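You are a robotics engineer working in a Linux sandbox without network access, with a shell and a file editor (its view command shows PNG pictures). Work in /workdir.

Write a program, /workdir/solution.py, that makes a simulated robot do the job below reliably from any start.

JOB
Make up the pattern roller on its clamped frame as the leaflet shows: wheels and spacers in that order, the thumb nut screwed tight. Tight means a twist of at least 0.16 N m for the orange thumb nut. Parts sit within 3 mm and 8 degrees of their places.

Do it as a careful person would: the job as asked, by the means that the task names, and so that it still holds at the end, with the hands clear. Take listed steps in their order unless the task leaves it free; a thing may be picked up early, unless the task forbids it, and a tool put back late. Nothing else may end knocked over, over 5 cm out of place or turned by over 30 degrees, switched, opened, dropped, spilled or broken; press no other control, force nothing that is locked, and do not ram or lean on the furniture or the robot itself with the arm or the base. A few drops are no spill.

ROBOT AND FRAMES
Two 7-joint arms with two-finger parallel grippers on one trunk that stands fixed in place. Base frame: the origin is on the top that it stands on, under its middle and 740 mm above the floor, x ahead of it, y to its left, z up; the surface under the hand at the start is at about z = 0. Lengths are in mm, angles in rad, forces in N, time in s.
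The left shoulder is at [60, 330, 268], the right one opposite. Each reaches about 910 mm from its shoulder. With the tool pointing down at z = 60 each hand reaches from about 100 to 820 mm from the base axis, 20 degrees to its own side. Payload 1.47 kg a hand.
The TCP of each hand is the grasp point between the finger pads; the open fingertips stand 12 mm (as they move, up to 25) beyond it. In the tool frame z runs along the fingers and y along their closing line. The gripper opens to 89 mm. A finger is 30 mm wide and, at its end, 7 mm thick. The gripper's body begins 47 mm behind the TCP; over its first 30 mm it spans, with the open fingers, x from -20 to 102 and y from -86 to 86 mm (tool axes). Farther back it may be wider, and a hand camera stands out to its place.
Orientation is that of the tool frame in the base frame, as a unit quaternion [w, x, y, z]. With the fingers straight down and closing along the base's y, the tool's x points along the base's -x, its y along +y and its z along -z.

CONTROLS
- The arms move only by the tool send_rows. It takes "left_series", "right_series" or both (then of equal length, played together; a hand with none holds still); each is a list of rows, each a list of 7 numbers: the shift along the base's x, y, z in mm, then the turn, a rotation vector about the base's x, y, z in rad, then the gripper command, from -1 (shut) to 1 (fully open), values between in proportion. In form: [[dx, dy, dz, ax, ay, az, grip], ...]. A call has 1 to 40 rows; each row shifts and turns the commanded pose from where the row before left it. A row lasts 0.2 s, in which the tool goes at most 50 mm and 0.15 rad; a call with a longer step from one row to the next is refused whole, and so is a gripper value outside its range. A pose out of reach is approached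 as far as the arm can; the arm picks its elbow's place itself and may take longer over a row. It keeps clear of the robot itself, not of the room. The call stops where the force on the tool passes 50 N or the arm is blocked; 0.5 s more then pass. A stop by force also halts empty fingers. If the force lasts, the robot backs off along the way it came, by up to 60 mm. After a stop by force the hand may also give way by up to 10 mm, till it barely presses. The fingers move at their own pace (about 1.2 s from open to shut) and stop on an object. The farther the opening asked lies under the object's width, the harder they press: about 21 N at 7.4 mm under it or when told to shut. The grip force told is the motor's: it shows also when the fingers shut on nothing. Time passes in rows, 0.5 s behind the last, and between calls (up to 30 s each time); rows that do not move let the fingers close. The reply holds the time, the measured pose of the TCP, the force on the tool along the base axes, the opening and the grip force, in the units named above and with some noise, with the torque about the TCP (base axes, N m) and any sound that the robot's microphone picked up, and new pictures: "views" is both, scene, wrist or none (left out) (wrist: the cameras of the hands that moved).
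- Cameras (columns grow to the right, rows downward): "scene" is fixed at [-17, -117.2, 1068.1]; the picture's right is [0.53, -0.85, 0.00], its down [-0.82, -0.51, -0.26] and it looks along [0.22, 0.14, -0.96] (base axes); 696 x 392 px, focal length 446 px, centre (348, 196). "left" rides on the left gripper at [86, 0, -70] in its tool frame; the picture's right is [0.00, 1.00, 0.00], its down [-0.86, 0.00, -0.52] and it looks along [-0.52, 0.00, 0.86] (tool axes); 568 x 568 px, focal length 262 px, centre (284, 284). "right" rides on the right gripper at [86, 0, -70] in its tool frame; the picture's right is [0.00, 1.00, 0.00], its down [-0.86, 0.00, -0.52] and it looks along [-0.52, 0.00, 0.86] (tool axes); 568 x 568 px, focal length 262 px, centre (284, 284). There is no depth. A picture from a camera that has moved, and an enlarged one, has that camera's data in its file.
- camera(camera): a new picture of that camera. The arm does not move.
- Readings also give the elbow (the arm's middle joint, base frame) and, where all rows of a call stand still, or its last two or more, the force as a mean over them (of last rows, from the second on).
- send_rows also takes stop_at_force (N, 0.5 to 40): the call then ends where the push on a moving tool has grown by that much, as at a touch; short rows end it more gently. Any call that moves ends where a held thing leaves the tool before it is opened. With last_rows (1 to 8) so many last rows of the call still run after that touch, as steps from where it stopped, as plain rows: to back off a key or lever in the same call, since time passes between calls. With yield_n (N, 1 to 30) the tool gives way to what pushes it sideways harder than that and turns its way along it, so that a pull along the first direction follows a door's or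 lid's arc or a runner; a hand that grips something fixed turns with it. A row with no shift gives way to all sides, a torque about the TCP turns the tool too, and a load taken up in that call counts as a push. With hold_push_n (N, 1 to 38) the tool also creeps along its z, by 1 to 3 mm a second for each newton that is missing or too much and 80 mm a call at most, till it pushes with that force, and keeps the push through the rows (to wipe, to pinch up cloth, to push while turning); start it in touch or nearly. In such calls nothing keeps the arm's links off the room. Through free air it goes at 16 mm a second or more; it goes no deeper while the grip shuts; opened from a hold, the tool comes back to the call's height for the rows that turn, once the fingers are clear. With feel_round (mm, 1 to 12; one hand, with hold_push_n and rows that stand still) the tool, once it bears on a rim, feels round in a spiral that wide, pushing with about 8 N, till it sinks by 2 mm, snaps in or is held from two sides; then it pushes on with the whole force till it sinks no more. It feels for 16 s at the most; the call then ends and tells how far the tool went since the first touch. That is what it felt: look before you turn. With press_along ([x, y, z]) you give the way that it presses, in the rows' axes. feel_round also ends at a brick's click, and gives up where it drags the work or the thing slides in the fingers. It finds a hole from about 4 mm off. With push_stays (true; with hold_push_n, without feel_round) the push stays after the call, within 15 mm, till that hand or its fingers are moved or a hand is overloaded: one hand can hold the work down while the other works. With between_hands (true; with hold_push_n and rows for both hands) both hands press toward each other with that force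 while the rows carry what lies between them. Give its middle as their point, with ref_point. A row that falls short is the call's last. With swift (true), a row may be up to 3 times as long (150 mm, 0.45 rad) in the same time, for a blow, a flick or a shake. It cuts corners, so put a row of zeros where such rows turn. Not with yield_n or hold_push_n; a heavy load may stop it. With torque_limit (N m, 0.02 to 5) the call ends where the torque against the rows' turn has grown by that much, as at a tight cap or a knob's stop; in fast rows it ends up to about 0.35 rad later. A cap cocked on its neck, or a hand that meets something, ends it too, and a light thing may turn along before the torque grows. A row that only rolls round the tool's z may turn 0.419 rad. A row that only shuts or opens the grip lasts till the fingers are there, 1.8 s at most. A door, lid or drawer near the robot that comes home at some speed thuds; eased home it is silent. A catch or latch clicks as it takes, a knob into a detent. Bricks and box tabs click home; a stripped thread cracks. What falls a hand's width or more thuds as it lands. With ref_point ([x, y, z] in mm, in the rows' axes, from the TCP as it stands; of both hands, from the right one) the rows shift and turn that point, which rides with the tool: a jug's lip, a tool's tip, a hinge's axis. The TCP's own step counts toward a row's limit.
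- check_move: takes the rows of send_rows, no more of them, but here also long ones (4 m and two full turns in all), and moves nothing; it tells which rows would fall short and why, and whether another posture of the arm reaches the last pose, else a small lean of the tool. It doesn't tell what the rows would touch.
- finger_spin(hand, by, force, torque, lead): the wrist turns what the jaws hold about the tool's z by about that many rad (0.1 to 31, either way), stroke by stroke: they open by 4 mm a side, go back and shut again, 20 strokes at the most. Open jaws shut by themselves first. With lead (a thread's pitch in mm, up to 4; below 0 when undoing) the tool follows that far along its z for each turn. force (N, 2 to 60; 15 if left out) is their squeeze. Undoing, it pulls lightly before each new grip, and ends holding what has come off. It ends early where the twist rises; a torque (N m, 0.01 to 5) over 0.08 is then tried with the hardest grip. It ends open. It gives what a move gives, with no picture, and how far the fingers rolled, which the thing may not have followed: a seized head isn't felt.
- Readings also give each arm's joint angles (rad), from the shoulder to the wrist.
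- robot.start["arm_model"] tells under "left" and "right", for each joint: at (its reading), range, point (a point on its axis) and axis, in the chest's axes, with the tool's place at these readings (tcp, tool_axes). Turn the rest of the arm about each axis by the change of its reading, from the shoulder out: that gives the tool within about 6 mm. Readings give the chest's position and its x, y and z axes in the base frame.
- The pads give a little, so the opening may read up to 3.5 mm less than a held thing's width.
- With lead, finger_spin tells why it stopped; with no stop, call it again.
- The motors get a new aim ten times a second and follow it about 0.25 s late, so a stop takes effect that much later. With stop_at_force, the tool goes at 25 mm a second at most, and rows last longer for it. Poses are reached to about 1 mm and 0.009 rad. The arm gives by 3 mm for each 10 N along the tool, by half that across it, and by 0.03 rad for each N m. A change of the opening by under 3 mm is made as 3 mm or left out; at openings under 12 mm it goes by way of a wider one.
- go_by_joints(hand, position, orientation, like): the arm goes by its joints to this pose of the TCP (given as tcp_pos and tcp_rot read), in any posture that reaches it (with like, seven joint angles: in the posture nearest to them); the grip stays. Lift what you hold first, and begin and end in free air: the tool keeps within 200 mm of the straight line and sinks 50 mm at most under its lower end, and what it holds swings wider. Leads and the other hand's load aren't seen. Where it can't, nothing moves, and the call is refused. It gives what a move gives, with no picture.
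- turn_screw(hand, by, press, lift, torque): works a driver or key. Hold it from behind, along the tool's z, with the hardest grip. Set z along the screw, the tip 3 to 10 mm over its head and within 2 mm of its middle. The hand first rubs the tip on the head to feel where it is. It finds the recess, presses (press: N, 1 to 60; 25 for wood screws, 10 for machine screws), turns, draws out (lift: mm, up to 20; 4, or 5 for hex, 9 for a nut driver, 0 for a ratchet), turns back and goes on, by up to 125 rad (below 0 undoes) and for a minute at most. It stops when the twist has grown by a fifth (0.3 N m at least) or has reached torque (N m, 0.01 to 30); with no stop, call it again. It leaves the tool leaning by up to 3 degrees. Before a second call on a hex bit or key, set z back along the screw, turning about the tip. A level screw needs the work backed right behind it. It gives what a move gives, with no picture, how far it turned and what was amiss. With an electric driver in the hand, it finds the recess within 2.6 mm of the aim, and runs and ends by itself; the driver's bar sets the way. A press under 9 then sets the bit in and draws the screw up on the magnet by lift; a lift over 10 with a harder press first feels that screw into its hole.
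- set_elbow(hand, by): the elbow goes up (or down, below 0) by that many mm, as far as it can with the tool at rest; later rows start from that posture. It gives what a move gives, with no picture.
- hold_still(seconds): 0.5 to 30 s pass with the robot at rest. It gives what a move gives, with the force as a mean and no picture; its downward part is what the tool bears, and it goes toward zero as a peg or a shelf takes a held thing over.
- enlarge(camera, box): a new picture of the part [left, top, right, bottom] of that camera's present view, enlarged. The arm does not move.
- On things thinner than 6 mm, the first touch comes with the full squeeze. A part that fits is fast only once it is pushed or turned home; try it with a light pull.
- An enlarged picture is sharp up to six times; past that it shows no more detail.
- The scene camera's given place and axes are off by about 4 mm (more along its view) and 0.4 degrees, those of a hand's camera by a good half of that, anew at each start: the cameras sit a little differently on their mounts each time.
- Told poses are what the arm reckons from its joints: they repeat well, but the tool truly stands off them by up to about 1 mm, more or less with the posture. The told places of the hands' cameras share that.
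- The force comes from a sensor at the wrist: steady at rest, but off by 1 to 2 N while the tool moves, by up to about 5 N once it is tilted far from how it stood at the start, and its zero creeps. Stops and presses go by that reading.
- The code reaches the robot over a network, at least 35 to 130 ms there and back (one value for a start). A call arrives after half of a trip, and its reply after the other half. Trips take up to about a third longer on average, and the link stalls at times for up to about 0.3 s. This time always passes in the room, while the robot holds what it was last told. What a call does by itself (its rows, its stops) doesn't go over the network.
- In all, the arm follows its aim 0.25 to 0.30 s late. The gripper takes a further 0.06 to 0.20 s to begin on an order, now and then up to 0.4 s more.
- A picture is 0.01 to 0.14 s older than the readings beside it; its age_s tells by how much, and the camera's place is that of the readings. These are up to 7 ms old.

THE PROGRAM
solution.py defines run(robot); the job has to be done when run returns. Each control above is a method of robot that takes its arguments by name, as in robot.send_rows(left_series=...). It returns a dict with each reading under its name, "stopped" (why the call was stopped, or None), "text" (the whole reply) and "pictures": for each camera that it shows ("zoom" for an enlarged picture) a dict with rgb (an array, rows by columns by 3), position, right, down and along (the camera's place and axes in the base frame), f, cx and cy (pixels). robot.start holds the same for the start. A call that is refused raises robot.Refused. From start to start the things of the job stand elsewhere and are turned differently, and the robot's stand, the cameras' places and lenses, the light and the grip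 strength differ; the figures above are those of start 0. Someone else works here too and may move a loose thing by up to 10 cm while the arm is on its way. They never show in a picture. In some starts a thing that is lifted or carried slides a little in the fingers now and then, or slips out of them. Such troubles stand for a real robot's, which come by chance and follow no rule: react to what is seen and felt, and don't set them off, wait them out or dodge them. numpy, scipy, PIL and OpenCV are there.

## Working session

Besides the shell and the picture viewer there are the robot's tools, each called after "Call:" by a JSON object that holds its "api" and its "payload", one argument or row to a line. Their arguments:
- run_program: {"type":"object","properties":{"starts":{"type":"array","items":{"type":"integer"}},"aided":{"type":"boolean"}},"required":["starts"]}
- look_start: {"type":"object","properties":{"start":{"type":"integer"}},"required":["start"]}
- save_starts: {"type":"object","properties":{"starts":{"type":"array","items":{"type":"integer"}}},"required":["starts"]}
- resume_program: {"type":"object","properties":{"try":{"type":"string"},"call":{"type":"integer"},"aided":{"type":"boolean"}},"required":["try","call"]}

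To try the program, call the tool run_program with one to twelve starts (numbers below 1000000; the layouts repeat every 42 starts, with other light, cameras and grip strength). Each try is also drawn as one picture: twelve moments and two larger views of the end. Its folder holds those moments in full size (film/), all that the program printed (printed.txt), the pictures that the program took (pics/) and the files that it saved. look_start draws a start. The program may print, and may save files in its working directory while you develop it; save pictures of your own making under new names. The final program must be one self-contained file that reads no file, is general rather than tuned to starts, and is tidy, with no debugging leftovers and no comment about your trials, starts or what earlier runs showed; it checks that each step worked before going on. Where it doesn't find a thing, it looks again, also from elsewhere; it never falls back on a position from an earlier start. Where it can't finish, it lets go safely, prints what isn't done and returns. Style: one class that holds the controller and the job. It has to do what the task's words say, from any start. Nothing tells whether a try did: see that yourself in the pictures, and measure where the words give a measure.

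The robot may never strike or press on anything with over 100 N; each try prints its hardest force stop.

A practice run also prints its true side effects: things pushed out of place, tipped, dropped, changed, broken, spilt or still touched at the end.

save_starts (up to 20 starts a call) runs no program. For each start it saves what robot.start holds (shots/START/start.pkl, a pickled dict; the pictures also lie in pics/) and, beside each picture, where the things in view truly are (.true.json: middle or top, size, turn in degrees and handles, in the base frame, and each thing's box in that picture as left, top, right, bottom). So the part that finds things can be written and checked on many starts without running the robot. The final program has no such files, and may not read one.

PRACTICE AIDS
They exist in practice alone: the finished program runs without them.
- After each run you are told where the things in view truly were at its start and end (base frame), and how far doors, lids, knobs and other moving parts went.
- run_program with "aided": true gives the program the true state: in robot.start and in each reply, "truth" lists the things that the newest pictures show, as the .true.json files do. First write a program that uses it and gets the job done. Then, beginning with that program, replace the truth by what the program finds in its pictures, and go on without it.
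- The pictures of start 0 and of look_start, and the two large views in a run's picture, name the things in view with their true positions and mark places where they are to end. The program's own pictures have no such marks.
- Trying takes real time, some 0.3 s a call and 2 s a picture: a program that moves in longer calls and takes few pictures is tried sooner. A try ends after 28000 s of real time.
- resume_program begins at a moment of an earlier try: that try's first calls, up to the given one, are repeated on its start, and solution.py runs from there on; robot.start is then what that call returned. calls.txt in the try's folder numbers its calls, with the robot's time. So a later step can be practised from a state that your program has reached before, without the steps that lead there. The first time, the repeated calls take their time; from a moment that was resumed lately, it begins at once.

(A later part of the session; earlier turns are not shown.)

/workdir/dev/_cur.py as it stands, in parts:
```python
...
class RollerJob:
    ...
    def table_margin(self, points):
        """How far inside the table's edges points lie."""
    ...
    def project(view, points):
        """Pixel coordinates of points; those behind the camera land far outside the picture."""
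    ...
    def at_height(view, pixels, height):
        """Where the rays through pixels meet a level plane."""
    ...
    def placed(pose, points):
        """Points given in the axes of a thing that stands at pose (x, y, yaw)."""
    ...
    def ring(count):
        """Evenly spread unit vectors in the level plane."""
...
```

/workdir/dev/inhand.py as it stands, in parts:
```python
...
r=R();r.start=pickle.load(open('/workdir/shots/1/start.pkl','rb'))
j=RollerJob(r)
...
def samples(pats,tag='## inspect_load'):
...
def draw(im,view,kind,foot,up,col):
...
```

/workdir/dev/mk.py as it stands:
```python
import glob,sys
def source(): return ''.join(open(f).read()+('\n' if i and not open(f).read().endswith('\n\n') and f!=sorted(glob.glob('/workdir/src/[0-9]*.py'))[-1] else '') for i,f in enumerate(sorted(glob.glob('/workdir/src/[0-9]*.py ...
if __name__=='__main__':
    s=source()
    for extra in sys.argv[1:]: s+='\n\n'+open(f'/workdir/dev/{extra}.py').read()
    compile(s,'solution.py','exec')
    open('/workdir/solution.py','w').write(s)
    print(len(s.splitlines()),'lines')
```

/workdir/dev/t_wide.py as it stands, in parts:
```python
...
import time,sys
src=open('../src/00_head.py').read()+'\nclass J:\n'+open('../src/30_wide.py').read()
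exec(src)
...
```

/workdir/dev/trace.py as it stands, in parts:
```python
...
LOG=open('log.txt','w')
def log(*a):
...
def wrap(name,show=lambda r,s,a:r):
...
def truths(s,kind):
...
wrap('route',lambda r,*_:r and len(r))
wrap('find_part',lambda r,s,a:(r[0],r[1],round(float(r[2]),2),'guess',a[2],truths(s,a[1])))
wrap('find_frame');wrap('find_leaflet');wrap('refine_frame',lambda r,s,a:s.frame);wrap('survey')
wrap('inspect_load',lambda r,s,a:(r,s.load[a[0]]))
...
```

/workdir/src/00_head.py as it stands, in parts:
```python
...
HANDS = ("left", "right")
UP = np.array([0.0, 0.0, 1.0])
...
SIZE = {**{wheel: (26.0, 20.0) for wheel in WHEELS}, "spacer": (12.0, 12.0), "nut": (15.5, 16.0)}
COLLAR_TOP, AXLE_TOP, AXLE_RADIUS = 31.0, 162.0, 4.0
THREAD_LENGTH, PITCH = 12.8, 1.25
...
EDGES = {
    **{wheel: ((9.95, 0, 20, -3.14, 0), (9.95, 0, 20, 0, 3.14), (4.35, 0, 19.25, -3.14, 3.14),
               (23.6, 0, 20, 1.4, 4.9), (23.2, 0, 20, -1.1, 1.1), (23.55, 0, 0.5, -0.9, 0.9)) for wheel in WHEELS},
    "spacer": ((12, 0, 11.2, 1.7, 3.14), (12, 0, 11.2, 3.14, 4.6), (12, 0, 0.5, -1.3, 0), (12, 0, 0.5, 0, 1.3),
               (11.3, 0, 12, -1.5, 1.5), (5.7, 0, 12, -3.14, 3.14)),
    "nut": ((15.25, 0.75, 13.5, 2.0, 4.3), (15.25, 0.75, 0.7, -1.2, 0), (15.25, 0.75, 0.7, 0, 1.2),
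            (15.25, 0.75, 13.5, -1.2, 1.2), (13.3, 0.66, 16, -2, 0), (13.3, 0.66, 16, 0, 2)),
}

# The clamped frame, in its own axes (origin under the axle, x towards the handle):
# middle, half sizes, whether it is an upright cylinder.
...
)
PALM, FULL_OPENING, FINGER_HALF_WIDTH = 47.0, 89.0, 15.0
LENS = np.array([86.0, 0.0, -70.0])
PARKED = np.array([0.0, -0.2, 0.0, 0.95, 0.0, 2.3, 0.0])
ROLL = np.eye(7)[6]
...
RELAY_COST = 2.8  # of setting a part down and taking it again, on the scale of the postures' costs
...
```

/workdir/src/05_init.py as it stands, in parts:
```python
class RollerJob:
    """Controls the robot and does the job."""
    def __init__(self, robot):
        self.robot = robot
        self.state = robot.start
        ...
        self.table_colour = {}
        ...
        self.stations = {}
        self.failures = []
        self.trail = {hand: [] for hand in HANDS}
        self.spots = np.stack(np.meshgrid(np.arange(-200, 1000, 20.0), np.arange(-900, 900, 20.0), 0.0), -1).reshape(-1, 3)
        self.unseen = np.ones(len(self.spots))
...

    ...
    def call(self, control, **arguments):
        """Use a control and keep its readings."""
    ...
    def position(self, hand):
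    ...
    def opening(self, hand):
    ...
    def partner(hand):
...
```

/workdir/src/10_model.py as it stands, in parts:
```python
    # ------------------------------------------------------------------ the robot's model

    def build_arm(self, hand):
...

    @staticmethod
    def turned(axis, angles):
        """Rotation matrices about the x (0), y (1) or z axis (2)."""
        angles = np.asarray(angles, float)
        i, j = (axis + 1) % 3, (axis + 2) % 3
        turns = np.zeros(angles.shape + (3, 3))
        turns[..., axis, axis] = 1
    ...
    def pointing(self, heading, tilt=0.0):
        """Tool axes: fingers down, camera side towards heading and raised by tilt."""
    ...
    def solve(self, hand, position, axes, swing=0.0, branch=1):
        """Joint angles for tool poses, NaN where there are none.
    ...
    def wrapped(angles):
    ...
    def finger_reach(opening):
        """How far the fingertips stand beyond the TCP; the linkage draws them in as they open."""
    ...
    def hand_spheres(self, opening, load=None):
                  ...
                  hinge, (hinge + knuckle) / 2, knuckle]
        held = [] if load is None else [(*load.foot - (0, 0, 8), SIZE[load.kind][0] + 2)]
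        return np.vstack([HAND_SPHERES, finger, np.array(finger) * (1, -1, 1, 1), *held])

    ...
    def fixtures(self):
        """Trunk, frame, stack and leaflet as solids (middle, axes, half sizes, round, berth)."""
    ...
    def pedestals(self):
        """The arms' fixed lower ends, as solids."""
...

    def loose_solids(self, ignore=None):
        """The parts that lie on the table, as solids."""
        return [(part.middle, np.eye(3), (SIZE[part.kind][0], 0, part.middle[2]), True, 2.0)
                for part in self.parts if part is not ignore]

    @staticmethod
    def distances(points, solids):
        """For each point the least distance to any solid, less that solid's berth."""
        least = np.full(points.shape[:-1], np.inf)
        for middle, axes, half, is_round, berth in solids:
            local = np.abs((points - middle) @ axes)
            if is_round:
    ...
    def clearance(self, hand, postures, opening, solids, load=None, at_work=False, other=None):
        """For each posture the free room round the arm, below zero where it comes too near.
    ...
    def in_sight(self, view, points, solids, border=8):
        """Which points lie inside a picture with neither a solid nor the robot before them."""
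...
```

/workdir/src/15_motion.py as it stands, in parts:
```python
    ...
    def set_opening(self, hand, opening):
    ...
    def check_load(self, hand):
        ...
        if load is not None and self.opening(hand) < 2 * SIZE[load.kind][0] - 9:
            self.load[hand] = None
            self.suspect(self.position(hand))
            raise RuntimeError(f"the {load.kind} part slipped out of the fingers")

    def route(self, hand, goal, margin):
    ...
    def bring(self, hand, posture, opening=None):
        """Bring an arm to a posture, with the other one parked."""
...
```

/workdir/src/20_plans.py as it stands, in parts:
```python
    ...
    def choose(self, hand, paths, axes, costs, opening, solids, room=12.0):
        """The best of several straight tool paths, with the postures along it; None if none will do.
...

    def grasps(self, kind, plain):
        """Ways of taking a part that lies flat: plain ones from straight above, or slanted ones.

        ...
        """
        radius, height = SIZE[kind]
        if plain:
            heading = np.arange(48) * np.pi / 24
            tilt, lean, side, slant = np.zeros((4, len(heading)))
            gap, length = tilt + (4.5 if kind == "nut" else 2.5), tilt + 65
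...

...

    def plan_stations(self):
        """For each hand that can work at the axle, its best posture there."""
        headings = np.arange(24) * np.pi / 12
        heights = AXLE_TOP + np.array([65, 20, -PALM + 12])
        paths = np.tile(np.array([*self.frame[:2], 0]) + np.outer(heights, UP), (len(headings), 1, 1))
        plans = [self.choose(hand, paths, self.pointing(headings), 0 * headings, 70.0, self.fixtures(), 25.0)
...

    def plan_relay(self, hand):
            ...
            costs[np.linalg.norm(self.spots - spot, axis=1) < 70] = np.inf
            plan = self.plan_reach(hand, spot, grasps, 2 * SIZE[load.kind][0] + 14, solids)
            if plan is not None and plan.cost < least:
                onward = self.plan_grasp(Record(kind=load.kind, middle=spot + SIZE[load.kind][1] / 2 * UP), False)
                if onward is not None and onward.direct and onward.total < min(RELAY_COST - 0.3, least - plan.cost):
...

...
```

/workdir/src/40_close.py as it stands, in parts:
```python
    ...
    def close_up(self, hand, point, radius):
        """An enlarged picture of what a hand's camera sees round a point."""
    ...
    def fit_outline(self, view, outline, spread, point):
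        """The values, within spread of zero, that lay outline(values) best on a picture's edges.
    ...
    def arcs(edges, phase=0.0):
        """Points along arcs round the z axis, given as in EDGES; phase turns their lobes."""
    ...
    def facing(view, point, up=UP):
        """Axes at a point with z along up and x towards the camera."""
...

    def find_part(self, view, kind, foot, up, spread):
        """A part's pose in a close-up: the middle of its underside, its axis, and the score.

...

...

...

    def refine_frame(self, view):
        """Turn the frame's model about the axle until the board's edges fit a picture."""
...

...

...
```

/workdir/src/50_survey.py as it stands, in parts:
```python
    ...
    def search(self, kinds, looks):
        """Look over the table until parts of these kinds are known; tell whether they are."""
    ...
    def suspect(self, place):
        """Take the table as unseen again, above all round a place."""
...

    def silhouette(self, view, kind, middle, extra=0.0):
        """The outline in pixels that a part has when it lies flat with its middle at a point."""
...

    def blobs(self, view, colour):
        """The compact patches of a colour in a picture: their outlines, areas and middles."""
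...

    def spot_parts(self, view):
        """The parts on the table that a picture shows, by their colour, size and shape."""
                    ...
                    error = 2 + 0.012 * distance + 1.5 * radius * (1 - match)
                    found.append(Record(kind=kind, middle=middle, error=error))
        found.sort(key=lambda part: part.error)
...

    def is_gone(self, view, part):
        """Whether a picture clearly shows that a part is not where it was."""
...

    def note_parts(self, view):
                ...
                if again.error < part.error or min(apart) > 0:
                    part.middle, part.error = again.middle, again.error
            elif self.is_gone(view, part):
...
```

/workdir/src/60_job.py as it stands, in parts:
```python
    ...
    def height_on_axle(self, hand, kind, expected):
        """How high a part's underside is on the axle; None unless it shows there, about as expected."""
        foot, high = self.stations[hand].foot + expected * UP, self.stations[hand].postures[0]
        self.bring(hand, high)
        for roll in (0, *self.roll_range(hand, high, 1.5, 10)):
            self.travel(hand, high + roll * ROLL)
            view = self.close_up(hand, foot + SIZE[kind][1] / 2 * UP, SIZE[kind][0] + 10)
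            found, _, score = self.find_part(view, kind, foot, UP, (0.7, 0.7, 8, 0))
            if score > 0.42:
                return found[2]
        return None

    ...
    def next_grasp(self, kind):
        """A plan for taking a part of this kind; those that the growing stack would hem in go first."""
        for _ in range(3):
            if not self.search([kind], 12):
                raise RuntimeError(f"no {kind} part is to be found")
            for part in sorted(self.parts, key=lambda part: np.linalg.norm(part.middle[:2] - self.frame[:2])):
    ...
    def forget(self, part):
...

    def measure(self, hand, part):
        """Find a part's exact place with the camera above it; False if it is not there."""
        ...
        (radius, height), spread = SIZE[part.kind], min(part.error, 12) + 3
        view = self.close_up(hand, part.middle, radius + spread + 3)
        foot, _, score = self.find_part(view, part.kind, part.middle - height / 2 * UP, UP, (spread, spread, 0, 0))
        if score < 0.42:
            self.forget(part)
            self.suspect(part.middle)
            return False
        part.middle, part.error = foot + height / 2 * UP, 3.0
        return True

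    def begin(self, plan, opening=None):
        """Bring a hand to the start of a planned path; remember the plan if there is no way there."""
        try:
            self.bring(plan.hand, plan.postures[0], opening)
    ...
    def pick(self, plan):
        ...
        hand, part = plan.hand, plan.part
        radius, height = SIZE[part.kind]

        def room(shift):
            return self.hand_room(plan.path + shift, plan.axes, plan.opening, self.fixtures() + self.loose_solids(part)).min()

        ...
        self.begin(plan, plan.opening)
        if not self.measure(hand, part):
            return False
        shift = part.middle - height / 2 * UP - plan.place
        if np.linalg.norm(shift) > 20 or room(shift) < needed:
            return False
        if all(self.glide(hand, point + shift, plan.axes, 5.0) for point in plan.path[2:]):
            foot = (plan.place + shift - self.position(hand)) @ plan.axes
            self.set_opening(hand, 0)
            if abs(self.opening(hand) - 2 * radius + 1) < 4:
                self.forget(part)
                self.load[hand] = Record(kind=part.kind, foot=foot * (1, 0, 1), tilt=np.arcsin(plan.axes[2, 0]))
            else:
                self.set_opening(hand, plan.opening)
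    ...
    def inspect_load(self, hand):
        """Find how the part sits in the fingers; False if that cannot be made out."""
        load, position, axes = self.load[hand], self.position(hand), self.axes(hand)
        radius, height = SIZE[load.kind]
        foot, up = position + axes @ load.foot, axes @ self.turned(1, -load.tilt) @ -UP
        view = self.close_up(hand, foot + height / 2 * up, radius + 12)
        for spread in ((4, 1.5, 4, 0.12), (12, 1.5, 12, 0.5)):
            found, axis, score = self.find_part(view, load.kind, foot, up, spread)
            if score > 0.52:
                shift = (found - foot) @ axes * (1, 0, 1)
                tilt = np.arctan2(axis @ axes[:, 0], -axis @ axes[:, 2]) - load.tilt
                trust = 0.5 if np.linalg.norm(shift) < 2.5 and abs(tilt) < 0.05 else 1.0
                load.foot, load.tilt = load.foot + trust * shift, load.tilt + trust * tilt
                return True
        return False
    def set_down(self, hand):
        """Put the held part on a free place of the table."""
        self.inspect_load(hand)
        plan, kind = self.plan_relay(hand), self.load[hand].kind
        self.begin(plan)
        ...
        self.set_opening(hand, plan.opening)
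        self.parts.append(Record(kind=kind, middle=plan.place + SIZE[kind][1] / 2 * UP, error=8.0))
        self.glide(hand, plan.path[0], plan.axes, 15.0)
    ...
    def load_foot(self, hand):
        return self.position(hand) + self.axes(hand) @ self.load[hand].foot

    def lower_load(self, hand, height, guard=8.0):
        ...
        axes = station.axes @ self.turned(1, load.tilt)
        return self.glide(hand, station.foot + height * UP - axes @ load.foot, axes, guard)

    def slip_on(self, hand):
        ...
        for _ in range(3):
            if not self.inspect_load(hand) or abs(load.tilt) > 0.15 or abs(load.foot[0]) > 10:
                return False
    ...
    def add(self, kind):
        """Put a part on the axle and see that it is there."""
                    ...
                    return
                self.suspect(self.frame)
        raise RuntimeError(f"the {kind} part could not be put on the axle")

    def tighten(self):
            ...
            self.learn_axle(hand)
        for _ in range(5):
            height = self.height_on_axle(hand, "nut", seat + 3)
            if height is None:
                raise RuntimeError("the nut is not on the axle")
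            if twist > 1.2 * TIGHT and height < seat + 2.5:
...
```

View /workdir/view/a.png

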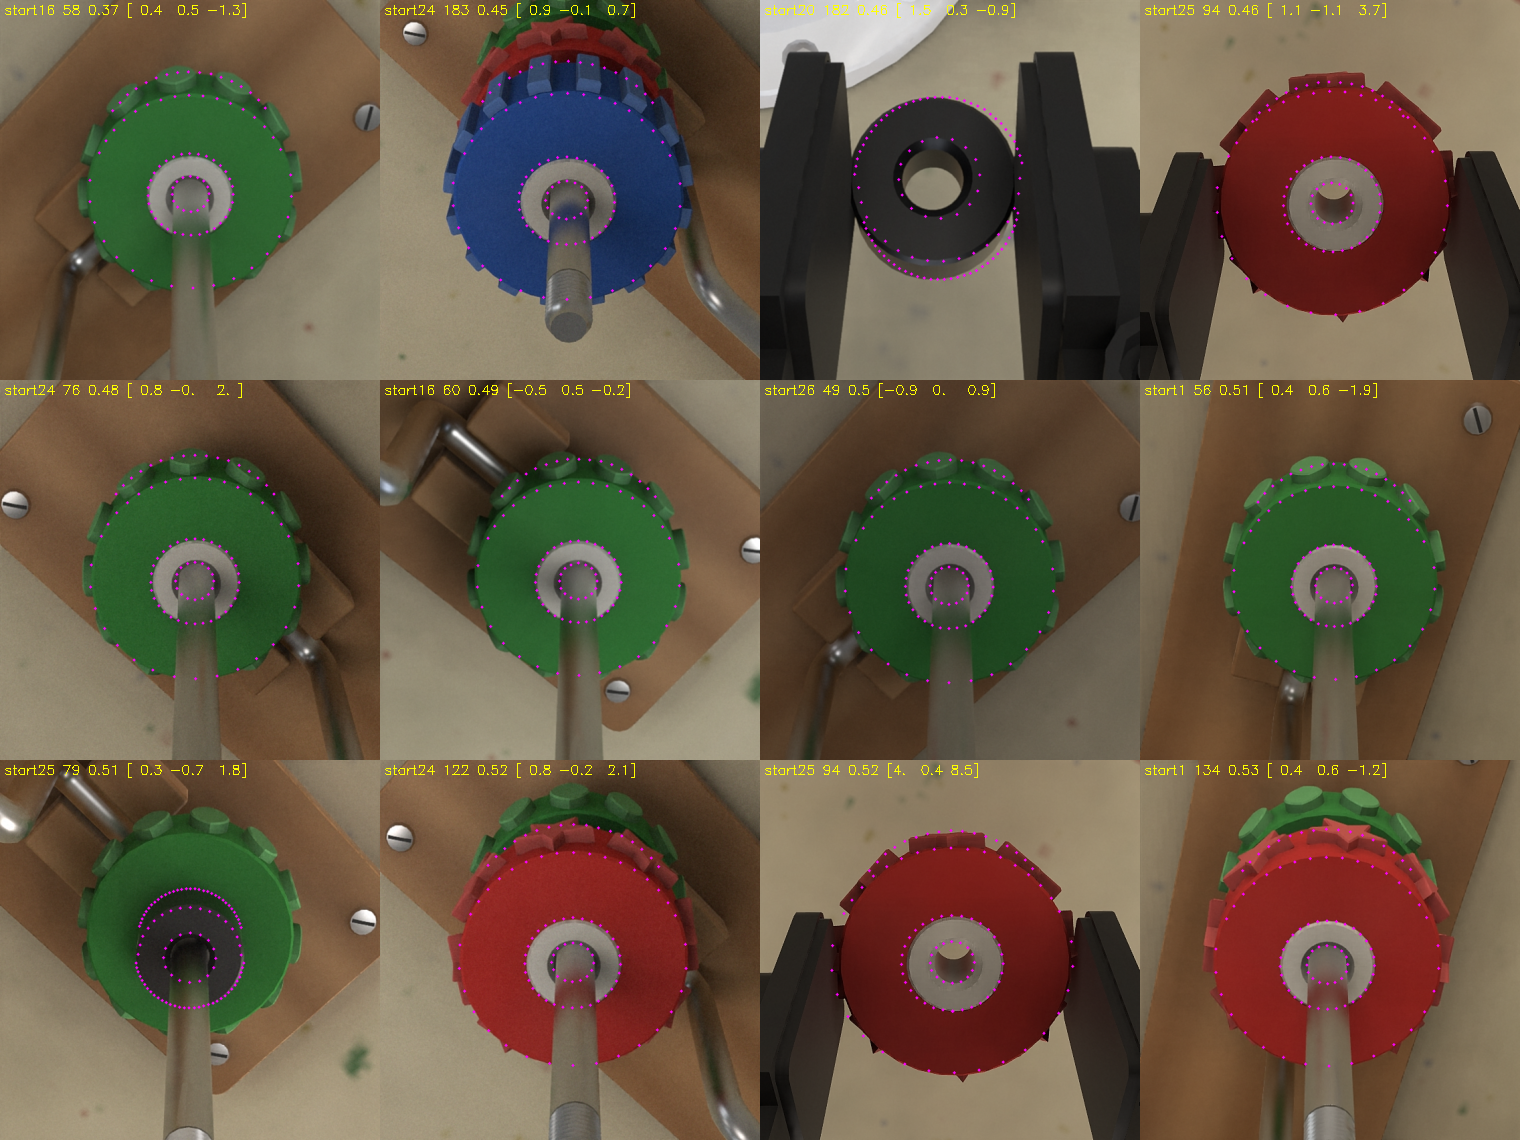

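```bash
cd /workdir; cp -r src dev/src_before_upset; python3 - <<'E'
def edit(p,*pairs):
    s=open(p).read()
    for a,b in pairs:
        assert s.count(a)==1,(p,a,s.count(a))
        s=s.replace(a,b)
    open(p,'w').write(s)

edit('src/00_head.py',
('''COLLAR_TOP, AXLE_TOP, AXLE_RADIUS = 31.0, 162.0, 4.0''','''BOARD_TOP, COLLAR_TOP, AXLE_TOP, AXLE_RADIUS = 12.0, 31.0, 162.0, 4.0'''),
('''PALM, FULL_OPENING, FINGER_HALF_WIDTH = 47.0, 89.0, 15.0
''','''PALM, FULL_OPENING, FINGER_HALF_WIDTH = 47.0, 89.0, 15.0
TILTS = (-0.55, 1.1)  # within which the hand can work at the table
'''))

edit('src/05_init.py',
('''        self.failures = []
''','''        self.failures = []
        self.fallen = set()
'''),
('''    # ------------------------------------------------------------------ the robot's model
''','''    # ------------------------------------------------------------------ the robot's model
''') ) if False else edit('src/05_init.py',('''        self.failures = []
''','''        self.failures = []
        self.fallen = set()
'''))

edit('src/10_model.py',
('''        held = [] if load is None else [(*load.foot - (0, 0, 8), SIZE[load.kind][0] + 2)]
''','''        held = [] if load is None else [(*load.middle, SIZE[load.kind][0] + 2)]
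'''),
('''    def loose_solids(self, ignore=None):
        """The parts that lie on the table, as solids."""
        return [(part.middle, np.eye(3), (SIZE[part.kind][0], 0, part.middle[2]), True, 2.0)
                for part in self.parts if part is not ignore]
''','''    def loose_solids(self, ignore=None):
        """The parts that lie about, as solids."""
        return [(part.middle, np.eye(3), (SIZE[part.kind][0], 0, self.rise(part.kind, part.up[2])), True, 2.0)
                for part in self.parts if part is not ignore]

    @staticmethod
    def rise(kind, upright):
        """How far a part's middle is above its lowest point; upright is the cosine of its lean."""
        radius, height = SIZE[kind]
        return radius * np.sqrt(np.maximum(1 - upright ** 2, 0)) + height / 2 * np.abs(upright)
'''))

edit('src/15_motion.py',
('''            self.load[hand] = None
            self.suspect(self.position(hand))
''','''            self.load[hand] = None
            self.fallen.add(load.kind)
            self.suspect(self.position(hand))
'''))

s=open('src/20_plans.py').read()
a=s.index('    def grasps(');b=s.index('    def plan_stations(')
s=s[:a]+'''    def tilt_in_hand(self, part, axes):
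        """By how much a tool with these axes is tilted against one that takes a part squarely."""
        tilt = np.arctan2(axes[..., 0] @ part.up, -axes[..., 2] @ part.up) - np.mean(TILTS)
        return np.mean(TILTS) + (self.wrapped(tilt) if part.kind == "nut" else self.wrapped(2 * tilt) / 2)

    def grasps(self, part, plain):
        """Ways of taking a part: plain ones from straight above, or slanted ones.

        For each: the tool's axes, the part's middle in these axes, the way from the grasp back
        to where the approach begins, and what speaks against it.
        """
        (radius, height), rise = SIZE[part.kind], self.rise(part.kind, part.up[2])
        top = rise + height / 2 * abs(part.up[2])
        if plain:
            heading = np.arange(48) * np.pi / 24
            tilt, lean, side, slant = np.zeros((4, len(heading)))
            gap, length = tilt + (4.5 if part.kind == "nut" else 2.5), tilt + 65
        else:
            heading, tilt, lean, side, slant, gap, length = self.random.uniform(
                (0, TILTS[0], -0.3, -12, -1, -4, 20), (2 * np.pi, TILTS[1], 0.3, 12, 2, top - 6, 150), (9000, 7)).T
            lean = np.sign(lean) * np.maximum(np.abs(lean) - 0.1, 0)
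            slant, gap, length = np.clip(slant, 0, 1), np.maximum(gap, 2.5), np.maximum(length, 60)
            if abs(part.up[2]) < 1:
                heading, lean = np.arctan2(part.up[1], part.up[0]) + np.pi * (heading > np.pi), 0 * lean
        axes = self.pointing(heading, tilt) @ self.turned(0, lean)
        up = axes[:, 2]
        crossing = gap + FINGER_HALF_WIDTH * np.abs(up[:, 0]) + side * up[:, 0] + (radius + 12) * np.abs(up[:, 1])
        middles = np.outer(side, (1, 0, 0)) + self.finger_reach(2 * radius) * UP + (rise - crossing)[:, None] * up
        depth = top - crossing - radius * np.abs(up[:, 1])
        back = length[:, None] * (np.outer(1 - slant, UP) - slant[:, None] * axes[:, :, 2])
        held = self.tilt_in_hand(part, axes)
        costs = (np.abs(tilt) + 5 * np.abs(lean) + 0.3 * np.maximum(8 - depth, 0) + 0.002 * length
                 + 4 * np.maximum(np.abs(held - np.clip(held, *TILTS)) - 0.3, 0))
        sight = np.einsum("nji,nj->ni", axes, -back) + middles - LENS
        usable = ((depth > 4) & (np.abs(middles[:, 0]) < FINGER_HALF_WIDTH)
                  & (np.abs(np.arctan2(-sight[:, 0], sight[:, 2]) - 0.4) < 0.45))
        return axes[usable], middles[usable], back[usable], costs[usable]

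    def lay_downs(self, load):
        """Ways of putting a held part down as nearly flat as may be, told as grasps are."""
        best = np.clip(load.tilt, *TILTS)
        heading, tilt = (grid.ravel() for grid in np.meshgrid(np.arange(24) * np.pi / 12, best * np.array([1, 0.85, 0.7])))
        axes = self.pointing(heading, tilt)
        up = axes[:, 2]
        tip = self.finger_reach(2 * SIZE[load.kind][0]) * UP
        rise = np.maximum(self.rise(load.kind, np.cos(load.tilt - tilt)),
                          2 + FINGER_HALF_WIDTH * np.abs(up[:, 0]) + up @ (load.middle - tip))
        return axes, load.middle - rise[:, None] * up, np.tile(65 * UP, (len(up), 1)), 5 * np.abs(tilt - best)

    def plan_reach(self, hand, place, grasps, opening, solids):
        """The best of these grasps for a hand at a place."""
        axes, points, back, costs = grasps
        ends = place - np.einsum("nij,nj->ni", axes, points)
        paths = ends[:, None] + back[:, None] * np.array([[1.0], [0.7], [0.4], [0.15], [0.0]])
        for failed in self.failures:
            if failed.hand == hand and np.linalg.norm(failed.place - place) < 15:
                costs = costs + 6 * np.exp(-np.sum((axes - failed.axes) ** 2, (1, 2)) / 0.2)
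        near = [solid for solid in solids if self.distances(place[None], [solid])[0] < 700]
        plan = self.choose(hand, paths, axes, costs, opening, near)
        if plan is not None:
            plan.place = place
        return plan

    def plan_grasp(self, part, slanted_too=True):
        """The best way to take a part; plain, with a hand that reaches the axle, if possible."""
        solids = self.fixtures() + self.loose_solids(part)
        ways = [(True, 26, 0.0), (True, 14, 0.8)] * bool(part.up[2] == 1) + [(False, 14, RELAY_COST)] * slanted_too
        best = None
        for plain, spare, extra in ways:
            if best is not None and best.total < extra + 0.4:
                break
            grasps = self.grasps(part, plain)
            for hand in HANDS:
                plan = self.plan_reach(hand, part.middle, grasps, 2 * SIZE[part.kind][0] + spare, solids)
                if plan is not None:
                    plan.part, plan.up, plan.direct = part, part.up, plain and hand in self.stations
                    plan.total = plan.cost + (extra + self.stations[hand].cost if plan.direct else RELAY_COST)
                    best = plan if best is None or plan.total < best.total else best
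        return best

'''+s[b:]
open('src/20_plans.py','w').write(s)
edit('src/20_plans.py',
('''        headings = np.arange(24) * np.pi / 12
        grasps = (self.pointing(headings, load.tilt), np.tile(load.foot, (24, 1)), np.tile(65 * UP, (24, 1)), 0 * headings)
''',''),
('''self.plan_reach(hand, spot, grasps, 2''','''self.plan_reach(hand, spot, self.lay_downs(load), 2'''),
('''self.plan_grasp(Record(kind=load.kind, middle=spot + SIZE[load.kind][1] / 2 * UP), False)''','''self.plan_grasp(self.lying_at(load.kind, spot, 0.0), False)'''))

s=open('src/40_close.py').read()
a=s.index('    def find_part(');b=s.index('    def refine_frame(')
s=s[:a]+'''    def find_part(self, view, kind, middle, up, spread):
        """A part's pose in a close-up: its middle, its axis, and the score.

        spread tells how far it may be from the guess: towards the camera, sideways, along its
        axis, and leaning towards the camera and sideways.
        """
        radius, height = SIZE[kind]
        side = np.sign(up @ (view.position - middle))
        axes = self.facing(view, middle, side * up)
        edges = EDGES["overturned nut" if kind == "nut" and side < 0 else kind]

        def turns(values):
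            return axes @ self.turned(1, values[..., 3]) @ self.turned(0, values[..., 4])

        def outline(values):
            lines = self.arcs(edges, values[:, 5, None, None]) - height / 2 * UP
            return lines @ turns(values)[:, None].swapaxes(2, 3) + (middle + values[:, :3] @ axes.T)[:, None, None]

        values, score = self.fit_outline(view, outline, np.append(spread, 4.0 * (kind == "nut")), middle)
        return Record(middle=middle + axes @ values[:3], up=side * turns(values)[:, 2], score=score)

    def find_fallen(self, view, kind, point):
        """The pose of a part near a point that may lean, stand on its rim or lie on something."""
        ups = np.vstack([np.sin(lean) * self.ring(count) + np.cos(lean) * UP
                         for lean, count in ((0.0, 1), (0.45, 6), (1.05, 8), (np.pi / 2, 12))])
        ups = np.vstack([ups, -ups[ups[:, 2] > 0.1]])
        if kind != "nut":
            ups = ups[ups @ (view.position - point) > 0]
        pixel = self.project(view, point)
        best = max((self.find_part(view, kind, self.at_height(view, pixel, self.rise(kind, up[2]) + BOARD_TOP / 2), up,
                                   (6, 6, 6, 0.35, 0.35)) for up in ups), key=lambda fit: fit.score)
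        best = self.find_part(view, kind, best.middle, best.up, (3, 3, 3, 0.1, 0.1))
        if abs(best.up[2]) > 0.99:
            best.up = np.sign(best.up[2]) * UP
        rise = self.rise(kind, best.up[2])
        floor = min((0, BOARD_TOP, SIZE["red"][1]), key=lambda floor: abs(floor + rise - best.middle[2]))
        best.middle = self.at_height(view, self.project(view, best.middle), floor + rise)
        return best

'''+s[b:]
open('src/40_close.py','w').write(s)
edit('src/00_head.py',
('''(13.3, 0.66, 16, -2, 0), (13.3, 0.66, 16, 0, 2)),
''','''(13.3, 0.66, 16, -2, 0), (13.3, 0.66, 16, 0, 2)),
    "overturned nut": ((15.25, 0.75, 15.3, 2.0, 3.14), (15.25, 0.75, 15.3, 3.14, 4.3), (15.25, 0.75, 2.5, -1.2, 0),
                       (15.25, 0.75, 2.5, 0, 1.2), (15.25, 0.75, 15.3, -1.5, 0), (15.25, 0.75, 15.3, 0, 1.5)),
'''))

edit('src/50_survey.py',
('''    def silhouette(self''','''    @staticmethod
    def lying_at(kind, place, error):
        """A part that lies flat on a place, known to within an error."""
        return Record(kind=kind, middle=place + SIZE[kind][1] / 2 * UP, up=UP, error=error)

    def silhouette(self'''),
('''found.append(Record(kind=kind, middle=middle, error=error))''','''found.append(Record(kind=kind, middle=middle, up=UP, error=error))'''),
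('''part.middle, part.error = again.middle, again.error''','''part.middle, part.up, part.error = again.middle, again.up, again.error'''))

edit('src/60_job.py',
('''        foot, high = self.stations[hand].foot + expected * UP, self.stations[hand].postures[0]
        self.bring(hand, high)
''','''        radius, height = SIZE[kind]
        middle, high = self.stations[hand].foot + (expected + height / 2) * UP, self.stations[hand].postures[0]
        self.bring(hand, high)
'''),
('''            view = self.close_up(hand, foot + SIZE[kind][1] / 2 * UP, SIZE[kind][0] + 10)
            found, _, score = self.find_part(view, kind, foot, UP, (0.7, 0.7, 8, 0))
            if score > 0.42:
                return found[2]
''','''            fit = self.find_part(self.close_up(hand, middle, radius + 10), kind, middle, UP, (0.8, 1.5, 8, 0, 0))
            if fit.score > 0.38:
                return fit.middle[2] - height / 2
'''),
('''        view = self.close_up(hand, part.middle, radius + spread + 3)
        foot, _, score = self.find_part(view, part.kind, part.middle - height / 2 * UP, UP, (spread, spread, 0, 0))
        if score < 0.42:
            self.forget(part)
            self.suspect(part.middle)
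            return False
        part.middle, part.error = foot + height / 2 * UP, 3.0
''','''        view = self.close_up(hand, part.middle, radius + spread + 3)
        flat = self.at_height(view, self.project(view, part.middle), height / 2)
        fit = self.find_part(view, part.kind, flat, UP, (spread, spread, 0, 0, 0))
        if fit.score < 0.5 or part.kind in self.fallen:
            other = self.find_fallen(view, part.kind, part.middle)
            fit = other if other.score > fit.score + 0.05 else fit
        if fit.score < 0.42:
            self.forget(part)
            self.suspect(part.middle)
            return False
        part.middle, part.up, part.error = fit.middle, fit.up, 3.0
'''),
('''        radius, height = SIZE[part.kind]

        def room''','''
        def room'''),
('''        if not self.measure(hand, part):
            return False
        shift = part.middle - height / 2 * UP - plan.place
        if np.linalg.norm(shift) > 20 or room(shift) < needed:
            return False
''','''        if not self.measure(hand, part):
            self.failures.append(plan)
            return False
        shift = part.middle - plan.place
        turned = abs(part.up @ plan.up) < 0.98 or (plan.direct and part.up[2] < 1)
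        if turned or np.linalg.norm(shift) > 20 or room(shift) < needed:
            return False
'''),
('''            foot = (plan.place + shift - self.position(hand)) @ plan.axes
            self.set_opening(hand, 0)
            if abs(self.opening(hand) - 2 * radius + 1) < 4:
                self.forget(part)
                self.load[hand] = Record(kind=part.kind, foot=foot * (1, 0, 1), tilt=np.arcsin(plan.axes[2, 0]))
''','''            middle = (part.middle - self.position(hand)) @ plan.axes * (1, 0, 1)
            self.set_opening(hand, 0)
            if abs(self.opening(hand) - 2 * SIZE[part.kind][0] + 1) < 4:
                self.forget(part)
                self.load[hand] = Record(kind=part.kind, middle=middle, tilt=self.tilt_in_hand(part, plan.axes))
'''),
('''        radius, height = SIZE[load.kind]
        foot, up = position + axes @ load.foot, axes @ self.turned(1, -load.tilt) @ -UP
        view = self.close_up(hand, foot + height / 2 * up, radius + 12)
        for spread in ((4, 1.5, 4, 0.12), (12, 1.5, 12, 0.5)):
            found, axis, score = self.find_part(view, load.kind, foot, up, spread)
            if score > 0.52:
                shift = (found - foot) @ axes * (1, 0, 1)
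                tilt = np.arctan2(axis @ axes[:, 0], -axis @ axes[:, 2]) - load.tilt
                trust = 0.5 if np.linalg.norm(shift) < 2.5 and abs(tilt) < 0.05 else 1.0
                load.foot, load.tilt = load.foot + trust * shift, load.tilt + trust * tilt
''','''        middle, up = position + axes @ load.middle, axes @ self.turned(1, -load.tilt) @ -UP
        view = self.close_up(hand, middle, SIZE[load.kind][0] + 12)
        for spread in ((4, 2, 4, 0.12, 0), (12, 2, 12, 0.5, 0)):
            fit = self.find_part(view, load.kind, middle, up, spread)
            if fit.score > 0.52:
                shift = (fit.middle - middle) @ axes * (1, 0, 1)
                tilt = np.arctan2(fit.up @ axes[:, 0], -fit.up @ axes[:, 2]) - load.tilt
                trust = 0.5 if np.linalg.norm(shift) < 2.5 and abs(tilt) < 0.05 else 1.0
                load.middle, load.tilt = load.middle + trust * shift, load.tilt + trust * tilt
'''),
('''        self.inspect_load(hand)
        plan, kind''','''        plan, kind'''),
('''Record(kind=kind, middle=plan.place + SIZE[kind][1] / 2 * UP, error=8.0)''','''self.lying_at(kind, plan.place, 15.0)'''),
('''        return self.position(hand) + self.axes(hand) @ self.load[hand].foot
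''','''        """The middle of the underside of a part that is held upright."""
        load = self.load[hand]
        return self.position(hand) + self.axes(hand) @ load.middle - SIZE[load.kind][1] / 2 * UP
'''),
('''station.foot + height * UP - axes @ load.foot, axes''','''station.foot + (height + SIZE[load.kind][1] / 2) * UP - axes @ load.middle, axes'''),
('''abs(load.foot[0]) > 10''','''abs(load.middle[0]) > 10'''),
)
edit('dev/trace.py',
("""(r[0],r[1],round(float(r[2]),2),'guess',a[2],truths(s,a[1])))""","""(r.middle,r.up,round(float(r.score),2),'guess',a[2],truths(s,a[1])))"""),
("""wrap('find_frame');""","""_ff=RollerJob.find_fallen
def ff(self,*a):
    global LOG
    keep=LOG;LOG=open('/dev/null','w')
    try: return _ff(self,*a)
    finally: LOG=keep
RollerJob.find_fallen=ff
wrap('find_fallen',lambda r,s,a:(r.middle,r.up,round(float(r.score),2),'guess',a[2],truths(s,a[1])))
wrap('find_frame');"""))
E
python3 dev/mk.py trace; cd dev; cat > t23.py <<'E'
from inhand import *
import time
np.set_printoptions(precision=2,suppress=True)
ims=[];seen=[]
for s in samples(['024_start22'],'## find_part'):
    if s.n>225 and s.guess[2]<1:
        p=s.view.position
        if any(np.linalg.norm(p-q)<10 for q in seen): continue
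        seen.append(p);t=time.time()
        f=j.find_fallen(s.view,s.kind,s.guess+6*UP)
        print(s.n,f.middle,f.up,round(f.score,2),round(time.time()-t,1),flush=True)
        im=s.view.rgb.copy();draw(im,s.view,s.kind,f.middle-6*f.up,f.up,(255,0,255));ims.append(cv2.resize(im,(380,380),interpolation=cv2.INTER_AREA))
ims=(ims+[0*ims[0]]*12)[:12]
cv2.imwrite('/workdir/view/a.png',np.vstack([np.hstack(ims[i:i+4]) for i in (0,4,8)])[:,:,::-1])
E
python3 t23.py
```

```text
1558 lines
229 [513.97 208.49  12.11] [-0.89  0.46  0.02] 0.7 6.8
249 [513.27 208.73  12.36] [-0.87  0.49  0.06] 0.75 6.8
374 [514.49 208.54  12.11] [ 0.87 -0.5   0.02] 0.77 6.7
```

View /workdir/view/a.png

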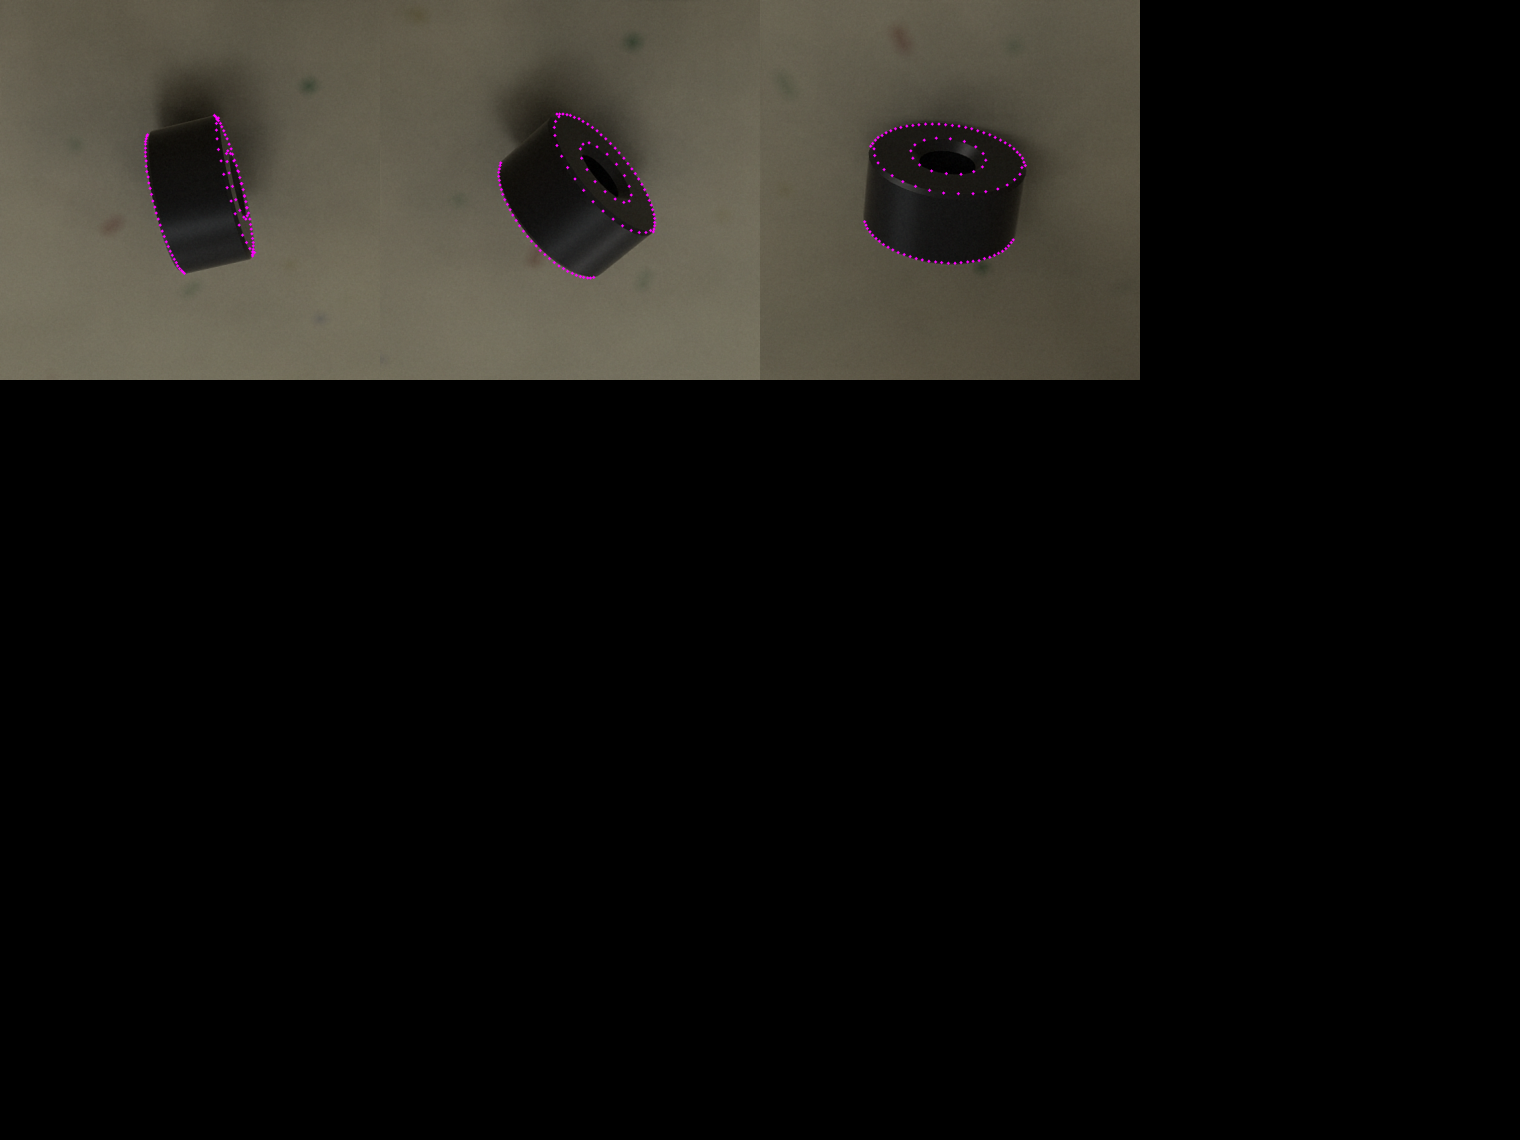

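```bash
cd /workdir; cat > dev/ed.py <<'E'
def edit(p,*pairs):
    p='/workdir/'+p
    s=open(p).read()
    for a,b in pairs:
        assert s.count(a)==1,(p,a,s.count(a))
        s=s.replace(a,b)
    open(p,'w').write(s)
def between(p,a,b,new):
    p='/workdir/'+p
    s=open(p).read();i=s.index(a);j=s.index(b,i+1) if b else len(s)
    open(p,'w').write(s[:i]+new+s[j:])
E
cd dev; python3 - <<'E'
from ed import *
edit('src/05_init.py',('''        self.fallen = set()
''','''        self.misses = []
        self.fallen = set()
'''))
edit('src/15_motion.py',('''            self.fallen.add(load.kind)
''',''))
between('src/50_survey.py','    def spot_parts(','    def is_gone(','''    def as_part(self, view, kind, blob, solids):
        """A patch of colour as a part, if size and shape agree; one that fell may look otherwise."""
        (radius, height), (outline, area, pixel) = SIZE[kind], blob
        floors, enough = ((0, BOARD_TOP), 0.35) if kind in self.fallen else ((0,), 0.5)
        for floor in floors:
            middle = self.at_height(view, pixel, floor + height / 2)
            distance = np.linalg.norm(middle - view.position)
            if distance > 4 * view.f or self.table_margin(middle) < 0:
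                return None
            expected = self.silhouette(view, kind, middle)
            shared = cv2.intersectConvexConvex(outline, expected)[0]
            match = shared / (area + cv2.contourArea(expected) - shared)
            if (match > enough and self.in_sight(view, middle + height / 2 * UP, solids)[0]
                    and self.distances(middle[None], solids + self.pedestals())[0] > 0):
                return Record(kind=kind, middle=middle, up=UP, error=2 + 0.012 * distance + 1.5 * radius * (1 - match))
        return None

    def spot_parts(self, view):
        """The loose parts that a picture shows, but for places where closer looks found none."""
        solids = self.fixtures()
        found = [self.as_part(view, kind, blob, solids)
                 for kind, colour in (*zip(SIZE, SIZE), ("spacer", "black"), ("spacer", "grey"))
                 for blob in self.blobs(view, colour)]
        found = [part for part in found if part is not None
                 and sum(np.linalg.norm(miss - part.middle) < 20 for miss in self.misses) < 2]
        found.sort(key=lambda part: part.error)
        return [part for rank, part in enumerate(found)
                if all(np.linalg.norm(other.middle - part.middle) > 18 for other in found[:rank])]

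''')
edit('src/60_job.py',
('''        for _ in range(3):
            if not self.search([kind], 12):
''','''        for _ in range(5):
            if not self.search([kind], 12):
                self.misses.clear()
'''),
('''                        return plan
                    self.forget(part)
                    self.suspect(part.middle)
''','''                        return plan
                    self.discard(part)
'''),
('''    def measure(self''','''    def discard(self, part):
        """Give up a supposed part, so that it is looked for anew."""
        self.forget(part)
        self.suspect(part.middle)
        self.misses.append(part.middle)

    def measure(self'''),
('''            self.forget(part)
            self.suspect(part.middle)
            return False
''','''            self.discard(part)
            return False
'''),
('''                self.suspect(self.frame)
        raise''','''                self.suspect(self.frame)
            self.fallen.add(kind)
        raise'''))
E
cat > drop.py <<'E'
# practice only: let go of parts in mid-air to exercise the recovery
DROP=Record(left={},rng=None)
_swing=RollerJob.swing_to
def _slip_on(self,hand,_orig=RollerJob.slip_on):
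    if DROP.rng is None: DROP.rng=np.random.default_rng(int(abs(self.frame[0]*1000+self.frame[1]*77))%100000)
    key=len(self.stack)
    if DROP.left.setdefault(key,DROPS.get(key,0))>0:
        DROP.left[key]-=1;r=DROP.rng;kind=self.load[hand].kind
        for _ in range(3000):
            near=r.uniform()<0.5
            p=self.placed(self.frame,(r.uniform(-60,110),r.uniform(-70,70),0)) if near else self.frame*(1,1,0)+np.append(r.uniform(-200,200,2),0)
            if self.table_margin(p)<130: continue
            p=p+r.uniform(70,200)*UP
            q=self.solve(hand,p,self.pointing(r.uniform(0,6.28),r.uniform(-0.6,1.1)))
            if np.isfinite(q[0]) and self.clearance(hand,q,self.opening(hand),self.fixtures()+self.loose_solids(),self.load[hand],other=self.rest[self.partner(hand)])[0]>15 and self.distances((p*(1,1,0)+10*UP)[None],self.pedestals())[0]>60: break
        self.bring(hand,q);log('## DROP',kind,p)
        self.load[hand]=None;self.set_opening(hand,80);self.suspect(p);self.call('hold_still',seconds=2)
        raise RuntimeError(f'practice drop of {kind}')
    return _orig(self,hand)
RollerJob.slip_on=_slip_on
DROPS={0:1,1:1,2:1,3:1,4:1,5:1,6:1,7:2}
E
cd ..; python3 dev/mk.py trace drop
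```

```text
1595 lines
```

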